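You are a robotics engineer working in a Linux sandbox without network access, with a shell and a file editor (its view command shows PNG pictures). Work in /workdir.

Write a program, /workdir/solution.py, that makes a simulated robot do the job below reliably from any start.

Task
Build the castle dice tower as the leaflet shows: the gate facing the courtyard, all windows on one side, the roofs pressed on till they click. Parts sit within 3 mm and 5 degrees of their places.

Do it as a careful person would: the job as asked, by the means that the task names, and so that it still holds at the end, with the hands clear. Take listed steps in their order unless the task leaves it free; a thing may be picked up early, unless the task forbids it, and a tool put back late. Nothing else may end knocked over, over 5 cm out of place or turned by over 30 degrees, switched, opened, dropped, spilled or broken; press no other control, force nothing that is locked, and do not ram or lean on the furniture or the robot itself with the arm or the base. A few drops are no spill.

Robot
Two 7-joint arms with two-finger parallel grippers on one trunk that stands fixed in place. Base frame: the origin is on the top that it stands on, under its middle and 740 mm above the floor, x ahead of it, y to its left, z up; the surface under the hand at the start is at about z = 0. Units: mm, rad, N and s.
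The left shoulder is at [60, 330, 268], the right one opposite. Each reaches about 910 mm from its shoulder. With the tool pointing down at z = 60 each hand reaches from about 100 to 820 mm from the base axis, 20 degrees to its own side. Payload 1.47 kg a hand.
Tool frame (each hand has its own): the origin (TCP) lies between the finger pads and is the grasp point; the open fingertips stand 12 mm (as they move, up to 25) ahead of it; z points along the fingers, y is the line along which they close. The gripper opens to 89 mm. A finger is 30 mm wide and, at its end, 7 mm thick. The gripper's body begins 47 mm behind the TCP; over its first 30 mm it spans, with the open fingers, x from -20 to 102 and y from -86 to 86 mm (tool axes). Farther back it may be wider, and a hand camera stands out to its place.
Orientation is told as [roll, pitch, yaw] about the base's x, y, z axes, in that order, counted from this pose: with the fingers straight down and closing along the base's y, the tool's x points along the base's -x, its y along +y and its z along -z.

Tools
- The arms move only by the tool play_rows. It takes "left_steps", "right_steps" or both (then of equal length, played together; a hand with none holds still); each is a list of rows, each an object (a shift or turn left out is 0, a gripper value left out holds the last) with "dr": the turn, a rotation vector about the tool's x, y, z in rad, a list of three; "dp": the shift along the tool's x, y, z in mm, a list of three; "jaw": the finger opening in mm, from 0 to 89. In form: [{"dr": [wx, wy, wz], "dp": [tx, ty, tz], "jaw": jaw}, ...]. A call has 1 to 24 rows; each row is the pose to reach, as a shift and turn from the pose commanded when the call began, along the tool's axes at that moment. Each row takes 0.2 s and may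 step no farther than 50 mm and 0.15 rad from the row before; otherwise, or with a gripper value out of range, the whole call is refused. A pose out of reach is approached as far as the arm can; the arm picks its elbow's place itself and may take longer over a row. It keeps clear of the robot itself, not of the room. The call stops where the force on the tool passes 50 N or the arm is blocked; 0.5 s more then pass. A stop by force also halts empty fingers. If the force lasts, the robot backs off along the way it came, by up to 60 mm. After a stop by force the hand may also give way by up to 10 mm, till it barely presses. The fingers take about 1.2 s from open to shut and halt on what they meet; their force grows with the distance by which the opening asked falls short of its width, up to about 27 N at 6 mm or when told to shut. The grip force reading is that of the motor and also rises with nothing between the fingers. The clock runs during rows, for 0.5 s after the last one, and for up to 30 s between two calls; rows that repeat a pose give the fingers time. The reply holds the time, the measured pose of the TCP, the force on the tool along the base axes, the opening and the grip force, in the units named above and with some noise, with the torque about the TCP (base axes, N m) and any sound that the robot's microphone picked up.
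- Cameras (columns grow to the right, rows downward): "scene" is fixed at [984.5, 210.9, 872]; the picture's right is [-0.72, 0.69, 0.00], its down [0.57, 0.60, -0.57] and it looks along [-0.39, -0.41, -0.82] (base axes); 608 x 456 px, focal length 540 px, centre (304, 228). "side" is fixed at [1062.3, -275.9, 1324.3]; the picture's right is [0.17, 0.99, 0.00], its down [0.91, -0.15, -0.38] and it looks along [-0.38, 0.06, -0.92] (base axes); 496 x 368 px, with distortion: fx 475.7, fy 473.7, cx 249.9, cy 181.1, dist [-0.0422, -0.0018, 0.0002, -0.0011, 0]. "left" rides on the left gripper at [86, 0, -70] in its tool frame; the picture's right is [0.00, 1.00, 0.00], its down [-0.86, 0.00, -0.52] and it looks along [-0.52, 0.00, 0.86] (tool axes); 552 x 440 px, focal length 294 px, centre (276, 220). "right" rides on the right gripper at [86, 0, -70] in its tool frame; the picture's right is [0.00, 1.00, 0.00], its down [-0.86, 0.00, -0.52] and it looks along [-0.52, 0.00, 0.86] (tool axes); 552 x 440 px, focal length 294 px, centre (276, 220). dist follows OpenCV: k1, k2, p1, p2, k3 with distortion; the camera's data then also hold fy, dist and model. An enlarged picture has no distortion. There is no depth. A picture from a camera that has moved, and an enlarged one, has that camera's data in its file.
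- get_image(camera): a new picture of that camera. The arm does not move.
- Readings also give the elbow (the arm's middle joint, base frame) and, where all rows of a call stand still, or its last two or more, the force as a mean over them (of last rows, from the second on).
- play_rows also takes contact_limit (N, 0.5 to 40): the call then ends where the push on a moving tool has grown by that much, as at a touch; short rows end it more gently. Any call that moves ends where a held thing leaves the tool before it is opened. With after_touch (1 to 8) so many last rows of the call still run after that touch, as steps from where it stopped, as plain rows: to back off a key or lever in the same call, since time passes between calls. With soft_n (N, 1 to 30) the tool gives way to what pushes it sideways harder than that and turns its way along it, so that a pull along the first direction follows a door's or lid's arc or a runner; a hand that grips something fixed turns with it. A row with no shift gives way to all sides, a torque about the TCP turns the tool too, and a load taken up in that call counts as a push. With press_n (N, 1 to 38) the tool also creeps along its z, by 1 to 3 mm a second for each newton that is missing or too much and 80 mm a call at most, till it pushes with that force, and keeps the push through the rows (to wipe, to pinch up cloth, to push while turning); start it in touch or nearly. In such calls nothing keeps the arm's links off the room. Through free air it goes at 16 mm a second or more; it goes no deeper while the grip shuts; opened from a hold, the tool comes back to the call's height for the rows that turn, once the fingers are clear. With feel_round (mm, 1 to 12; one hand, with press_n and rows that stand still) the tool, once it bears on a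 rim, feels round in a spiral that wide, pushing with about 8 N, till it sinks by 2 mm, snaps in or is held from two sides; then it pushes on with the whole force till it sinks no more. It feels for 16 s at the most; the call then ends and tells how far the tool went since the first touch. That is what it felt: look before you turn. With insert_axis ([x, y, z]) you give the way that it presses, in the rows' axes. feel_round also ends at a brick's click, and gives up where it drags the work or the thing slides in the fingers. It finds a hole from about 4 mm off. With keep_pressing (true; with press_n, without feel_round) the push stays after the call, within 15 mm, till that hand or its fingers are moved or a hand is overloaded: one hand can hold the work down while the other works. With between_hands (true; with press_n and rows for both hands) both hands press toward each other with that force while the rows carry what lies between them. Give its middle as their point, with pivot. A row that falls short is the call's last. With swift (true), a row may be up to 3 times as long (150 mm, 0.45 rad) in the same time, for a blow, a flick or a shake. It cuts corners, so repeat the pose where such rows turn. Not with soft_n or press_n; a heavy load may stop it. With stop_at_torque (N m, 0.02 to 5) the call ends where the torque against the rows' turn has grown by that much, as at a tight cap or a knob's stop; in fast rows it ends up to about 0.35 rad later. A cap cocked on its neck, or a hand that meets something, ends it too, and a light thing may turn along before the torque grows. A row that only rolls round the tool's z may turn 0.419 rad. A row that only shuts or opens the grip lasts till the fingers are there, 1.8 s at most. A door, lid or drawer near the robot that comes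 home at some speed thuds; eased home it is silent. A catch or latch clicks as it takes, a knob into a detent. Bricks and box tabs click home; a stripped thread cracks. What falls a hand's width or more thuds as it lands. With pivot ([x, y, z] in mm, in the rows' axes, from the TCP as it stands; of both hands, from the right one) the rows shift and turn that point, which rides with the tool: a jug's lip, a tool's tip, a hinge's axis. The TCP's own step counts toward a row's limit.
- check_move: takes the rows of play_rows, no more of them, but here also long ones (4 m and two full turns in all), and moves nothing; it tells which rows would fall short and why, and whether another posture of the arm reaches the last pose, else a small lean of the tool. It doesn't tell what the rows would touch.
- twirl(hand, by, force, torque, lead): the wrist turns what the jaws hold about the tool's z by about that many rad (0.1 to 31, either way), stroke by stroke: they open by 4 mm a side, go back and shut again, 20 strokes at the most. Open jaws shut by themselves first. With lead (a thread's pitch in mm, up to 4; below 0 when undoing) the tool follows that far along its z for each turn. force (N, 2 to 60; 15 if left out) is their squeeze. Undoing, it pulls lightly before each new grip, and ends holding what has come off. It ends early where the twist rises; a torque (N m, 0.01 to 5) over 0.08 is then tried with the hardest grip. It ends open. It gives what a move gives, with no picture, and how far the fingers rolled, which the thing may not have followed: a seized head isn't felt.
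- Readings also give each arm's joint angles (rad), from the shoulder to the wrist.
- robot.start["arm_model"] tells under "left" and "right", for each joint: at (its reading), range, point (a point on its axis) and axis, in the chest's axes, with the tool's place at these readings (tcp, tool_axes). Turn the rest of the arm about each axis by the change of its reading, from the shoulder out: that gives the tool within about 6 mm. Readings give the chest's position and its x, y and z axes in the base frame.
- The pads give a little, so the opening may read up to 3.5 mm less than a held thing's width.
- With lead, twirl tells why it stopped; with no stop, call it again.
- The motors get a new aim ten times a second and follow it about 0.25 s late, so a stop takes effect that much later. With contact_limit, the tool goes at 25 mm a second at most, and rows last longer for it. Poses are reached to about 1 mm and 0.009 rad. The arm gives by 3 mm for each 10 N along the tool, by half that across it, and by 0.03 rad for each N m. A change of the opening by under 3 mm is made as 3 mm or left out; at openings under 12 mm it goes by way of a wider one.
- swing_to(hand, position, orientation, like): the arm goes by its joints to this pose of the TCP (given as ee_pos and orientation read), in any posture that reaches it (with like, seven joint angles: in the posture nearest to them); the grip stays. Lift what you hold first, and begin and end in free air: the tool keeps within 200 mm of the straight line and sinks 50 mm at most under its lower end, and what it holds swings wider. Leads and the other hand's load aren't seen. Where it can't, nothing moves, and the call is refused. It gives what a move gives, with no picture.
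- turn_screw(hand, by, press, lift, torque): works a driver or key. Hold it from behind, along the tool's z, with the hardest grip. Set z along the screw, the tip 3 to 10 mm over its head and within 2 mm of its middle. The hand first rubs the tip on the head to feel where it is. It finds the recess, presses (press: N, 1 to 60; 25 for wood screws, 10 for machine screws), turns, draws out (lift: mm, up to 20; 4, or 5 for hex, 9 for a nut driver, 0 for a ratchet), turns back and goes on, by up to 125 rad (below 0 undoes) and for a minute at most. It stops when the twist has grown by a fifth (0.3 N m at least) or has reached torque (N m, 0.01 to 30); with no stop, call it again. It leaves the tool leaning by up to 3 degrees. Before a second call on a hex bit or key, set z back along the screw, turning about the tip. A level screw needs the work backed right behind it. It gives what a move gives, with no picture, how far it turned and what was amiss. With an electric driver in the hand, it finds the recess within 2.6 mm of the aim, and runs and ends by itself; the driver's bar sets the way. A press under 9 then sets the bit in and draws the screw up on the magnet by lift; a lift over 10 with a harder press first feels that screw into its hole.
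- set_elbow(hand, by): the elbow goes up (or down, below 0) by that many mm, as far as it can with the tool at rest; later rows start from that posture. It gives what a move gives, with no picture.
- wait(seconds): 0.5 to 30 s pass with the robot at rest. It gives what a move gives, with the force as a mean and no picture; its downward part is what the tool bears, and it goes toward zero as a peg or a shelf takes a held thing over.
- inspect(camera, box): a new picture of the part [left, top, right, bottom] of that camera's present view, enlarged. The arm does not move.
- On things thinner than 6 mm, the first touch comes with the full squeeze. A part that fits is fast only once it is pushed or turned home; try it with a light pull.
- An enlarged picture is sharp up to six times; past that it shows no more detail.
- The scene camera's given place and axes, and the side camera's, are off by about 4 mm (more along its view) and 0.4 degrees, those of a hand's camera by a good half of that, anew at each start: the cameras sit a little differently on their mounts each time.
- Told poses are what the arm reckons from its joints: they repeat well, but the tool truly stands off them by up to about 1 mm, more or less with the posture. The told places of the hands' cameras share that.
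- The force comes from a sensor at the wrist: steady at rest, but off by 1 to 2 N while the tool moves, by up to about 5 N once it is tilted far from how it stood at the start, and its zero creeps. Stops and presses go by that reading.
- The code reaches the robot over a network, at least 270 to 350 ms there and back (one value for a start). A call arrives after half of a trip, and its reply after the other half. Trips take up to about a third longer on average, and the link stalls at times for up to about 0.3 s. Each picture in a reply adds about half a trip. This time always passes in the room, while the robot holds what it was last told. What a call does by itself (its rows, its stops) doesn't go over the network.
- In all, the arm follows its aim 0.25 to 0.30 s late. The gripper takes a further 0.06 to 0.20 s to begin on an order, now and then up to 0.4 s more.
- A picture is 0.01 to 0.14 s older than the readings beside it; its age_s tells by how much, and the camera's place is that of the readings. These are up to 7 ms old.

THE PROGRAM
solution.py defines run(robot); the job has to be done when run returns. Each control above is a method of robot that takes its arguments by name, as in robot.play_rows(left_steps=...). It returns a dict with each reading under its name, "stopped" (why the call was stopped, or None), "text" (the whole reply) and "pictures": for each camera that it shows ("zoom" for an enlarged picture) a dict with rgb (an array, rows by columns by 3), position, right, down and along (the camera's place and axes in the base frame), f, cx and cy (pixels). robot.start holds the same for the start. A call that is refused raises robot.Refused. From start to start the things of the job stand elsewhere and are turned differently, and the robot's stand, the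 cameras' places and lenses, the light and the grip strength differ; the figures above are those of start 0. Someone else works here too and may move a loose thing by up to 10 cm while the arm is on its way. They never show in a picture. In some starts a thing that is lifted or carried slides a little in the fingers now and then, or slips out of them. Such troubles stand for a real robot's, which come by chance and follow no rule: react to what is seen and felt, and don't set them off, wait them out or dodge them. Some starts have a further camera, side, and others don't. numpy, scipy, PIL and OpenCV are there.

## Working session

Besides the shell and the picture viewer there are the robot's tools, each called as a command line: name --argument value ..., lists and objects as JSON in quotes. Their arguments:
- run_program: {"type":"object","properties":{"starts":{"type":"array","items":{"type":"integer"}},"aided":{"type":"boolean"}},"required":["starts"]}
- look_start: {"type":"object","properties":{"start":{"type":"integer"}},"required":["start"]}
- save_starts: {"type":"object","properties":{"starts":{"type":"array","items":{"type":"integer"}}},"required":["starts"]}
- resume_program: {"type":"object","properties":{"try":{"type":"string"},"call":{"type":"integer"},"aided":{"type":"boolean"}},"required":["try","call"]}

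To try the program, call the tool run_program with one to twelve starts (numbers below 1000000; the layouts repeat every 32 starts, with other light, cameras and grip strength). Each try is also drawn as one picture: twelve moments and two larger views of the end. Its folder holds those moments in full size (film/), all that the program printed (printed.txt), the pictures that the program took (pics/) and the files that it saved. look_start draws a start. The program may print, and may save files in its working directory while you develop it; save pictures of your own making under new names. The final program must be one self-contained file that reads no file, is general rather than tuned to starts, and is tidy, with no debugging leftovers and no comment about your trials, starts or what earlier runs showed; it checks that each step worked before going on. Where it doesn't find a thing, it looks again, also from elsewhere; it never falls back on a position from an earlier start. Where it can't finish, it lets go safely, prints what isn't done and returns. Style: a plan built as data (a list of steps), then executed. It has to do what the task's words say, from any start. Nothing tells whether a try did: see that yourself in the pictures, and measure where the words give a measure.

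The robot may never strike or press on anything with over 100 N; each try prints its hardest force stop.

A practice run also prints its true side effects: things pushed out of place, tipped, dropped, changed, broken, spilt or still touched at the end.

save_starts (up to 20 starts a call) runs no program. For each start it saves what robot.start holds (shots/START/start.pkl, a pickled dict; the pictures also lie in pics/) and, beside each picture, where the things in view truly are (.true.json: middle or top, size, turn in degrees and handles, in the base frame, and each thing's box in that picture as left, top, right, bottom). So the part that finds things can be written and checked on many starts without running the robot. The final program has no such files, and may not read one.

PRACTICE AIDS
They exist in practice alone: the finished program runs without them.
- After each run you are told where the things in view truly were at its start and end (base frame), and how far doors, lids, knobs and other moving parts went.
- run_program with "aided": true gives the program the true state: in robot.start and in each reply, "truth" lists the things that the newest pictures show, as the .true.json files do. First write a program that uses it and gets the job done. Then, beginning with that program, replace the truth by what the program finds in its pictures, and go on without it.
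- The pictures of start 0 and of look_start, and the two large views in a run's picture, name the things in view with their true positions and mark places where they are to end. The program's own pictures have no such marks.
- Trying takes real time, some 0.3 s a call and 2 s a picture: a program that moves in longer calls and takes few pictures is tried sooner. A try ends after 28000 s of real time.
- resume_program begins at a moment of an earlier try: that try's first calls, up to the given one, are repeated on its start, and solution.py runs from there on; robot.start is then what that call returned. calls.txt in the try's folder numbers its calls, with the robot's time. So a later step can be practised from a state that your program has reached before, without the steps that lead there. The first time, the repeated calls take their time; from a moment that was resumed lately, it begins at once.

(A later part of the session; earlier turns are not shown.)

View /workdir/tmp/m288.png

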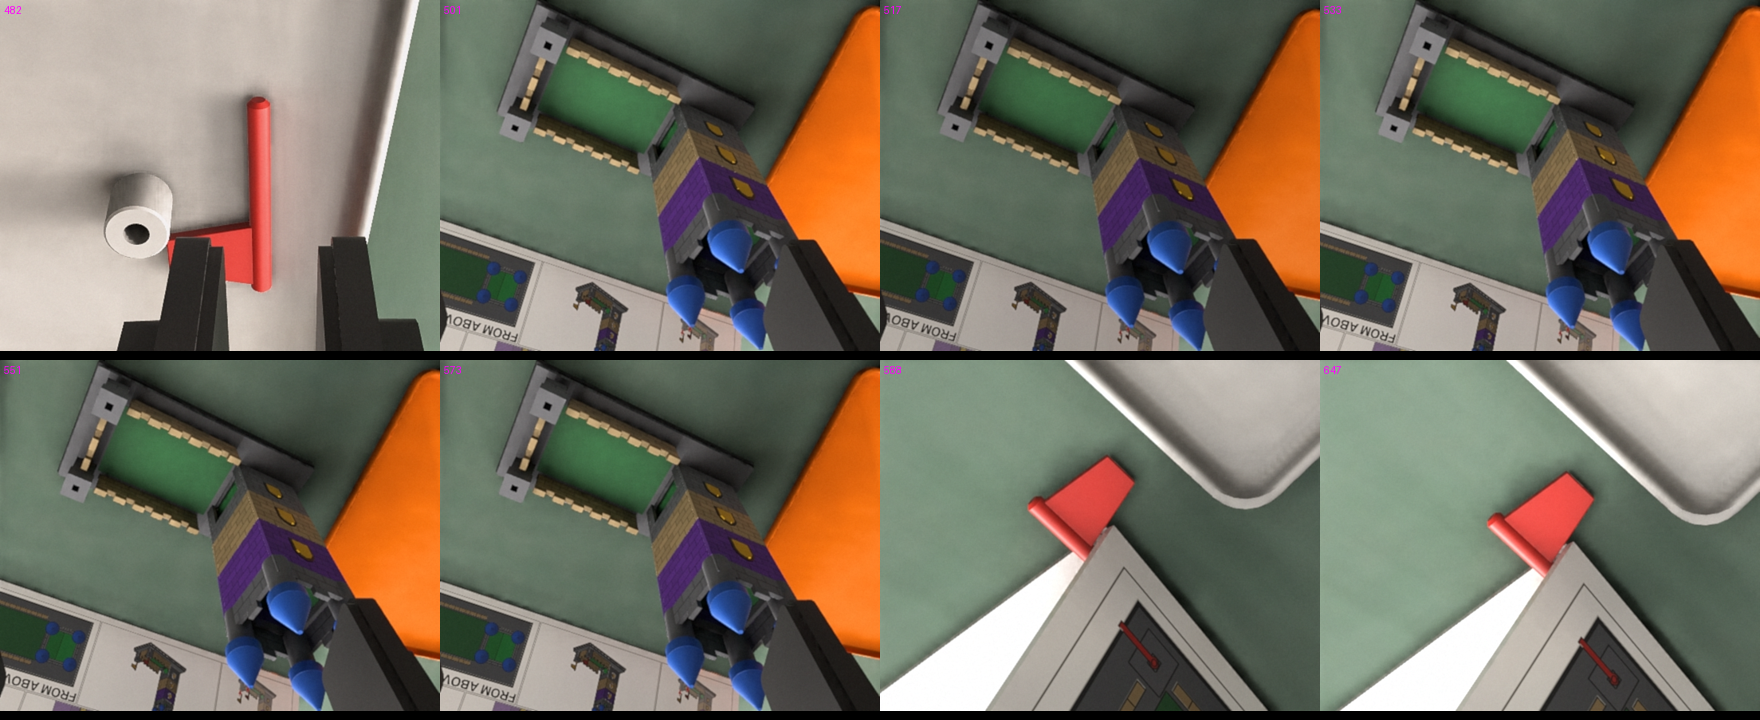

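View /workdir/tmp/ends.png

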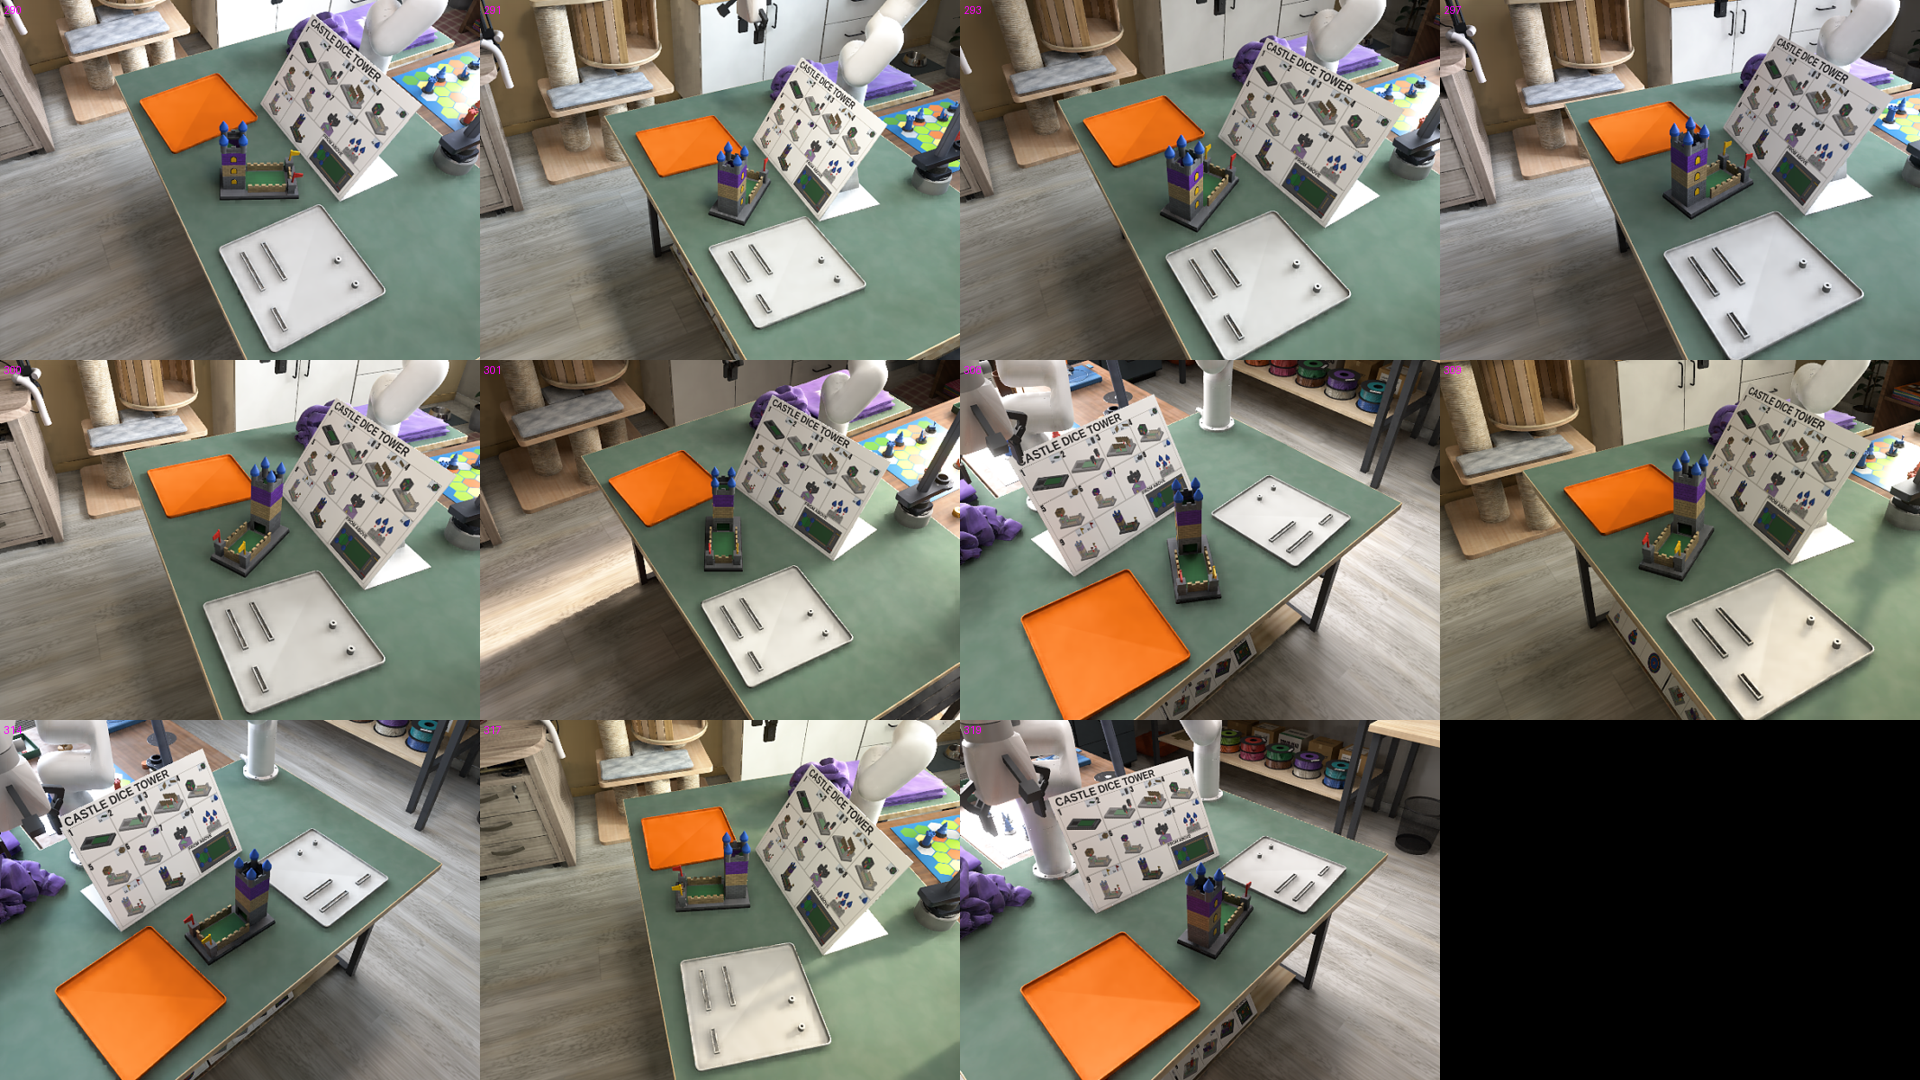

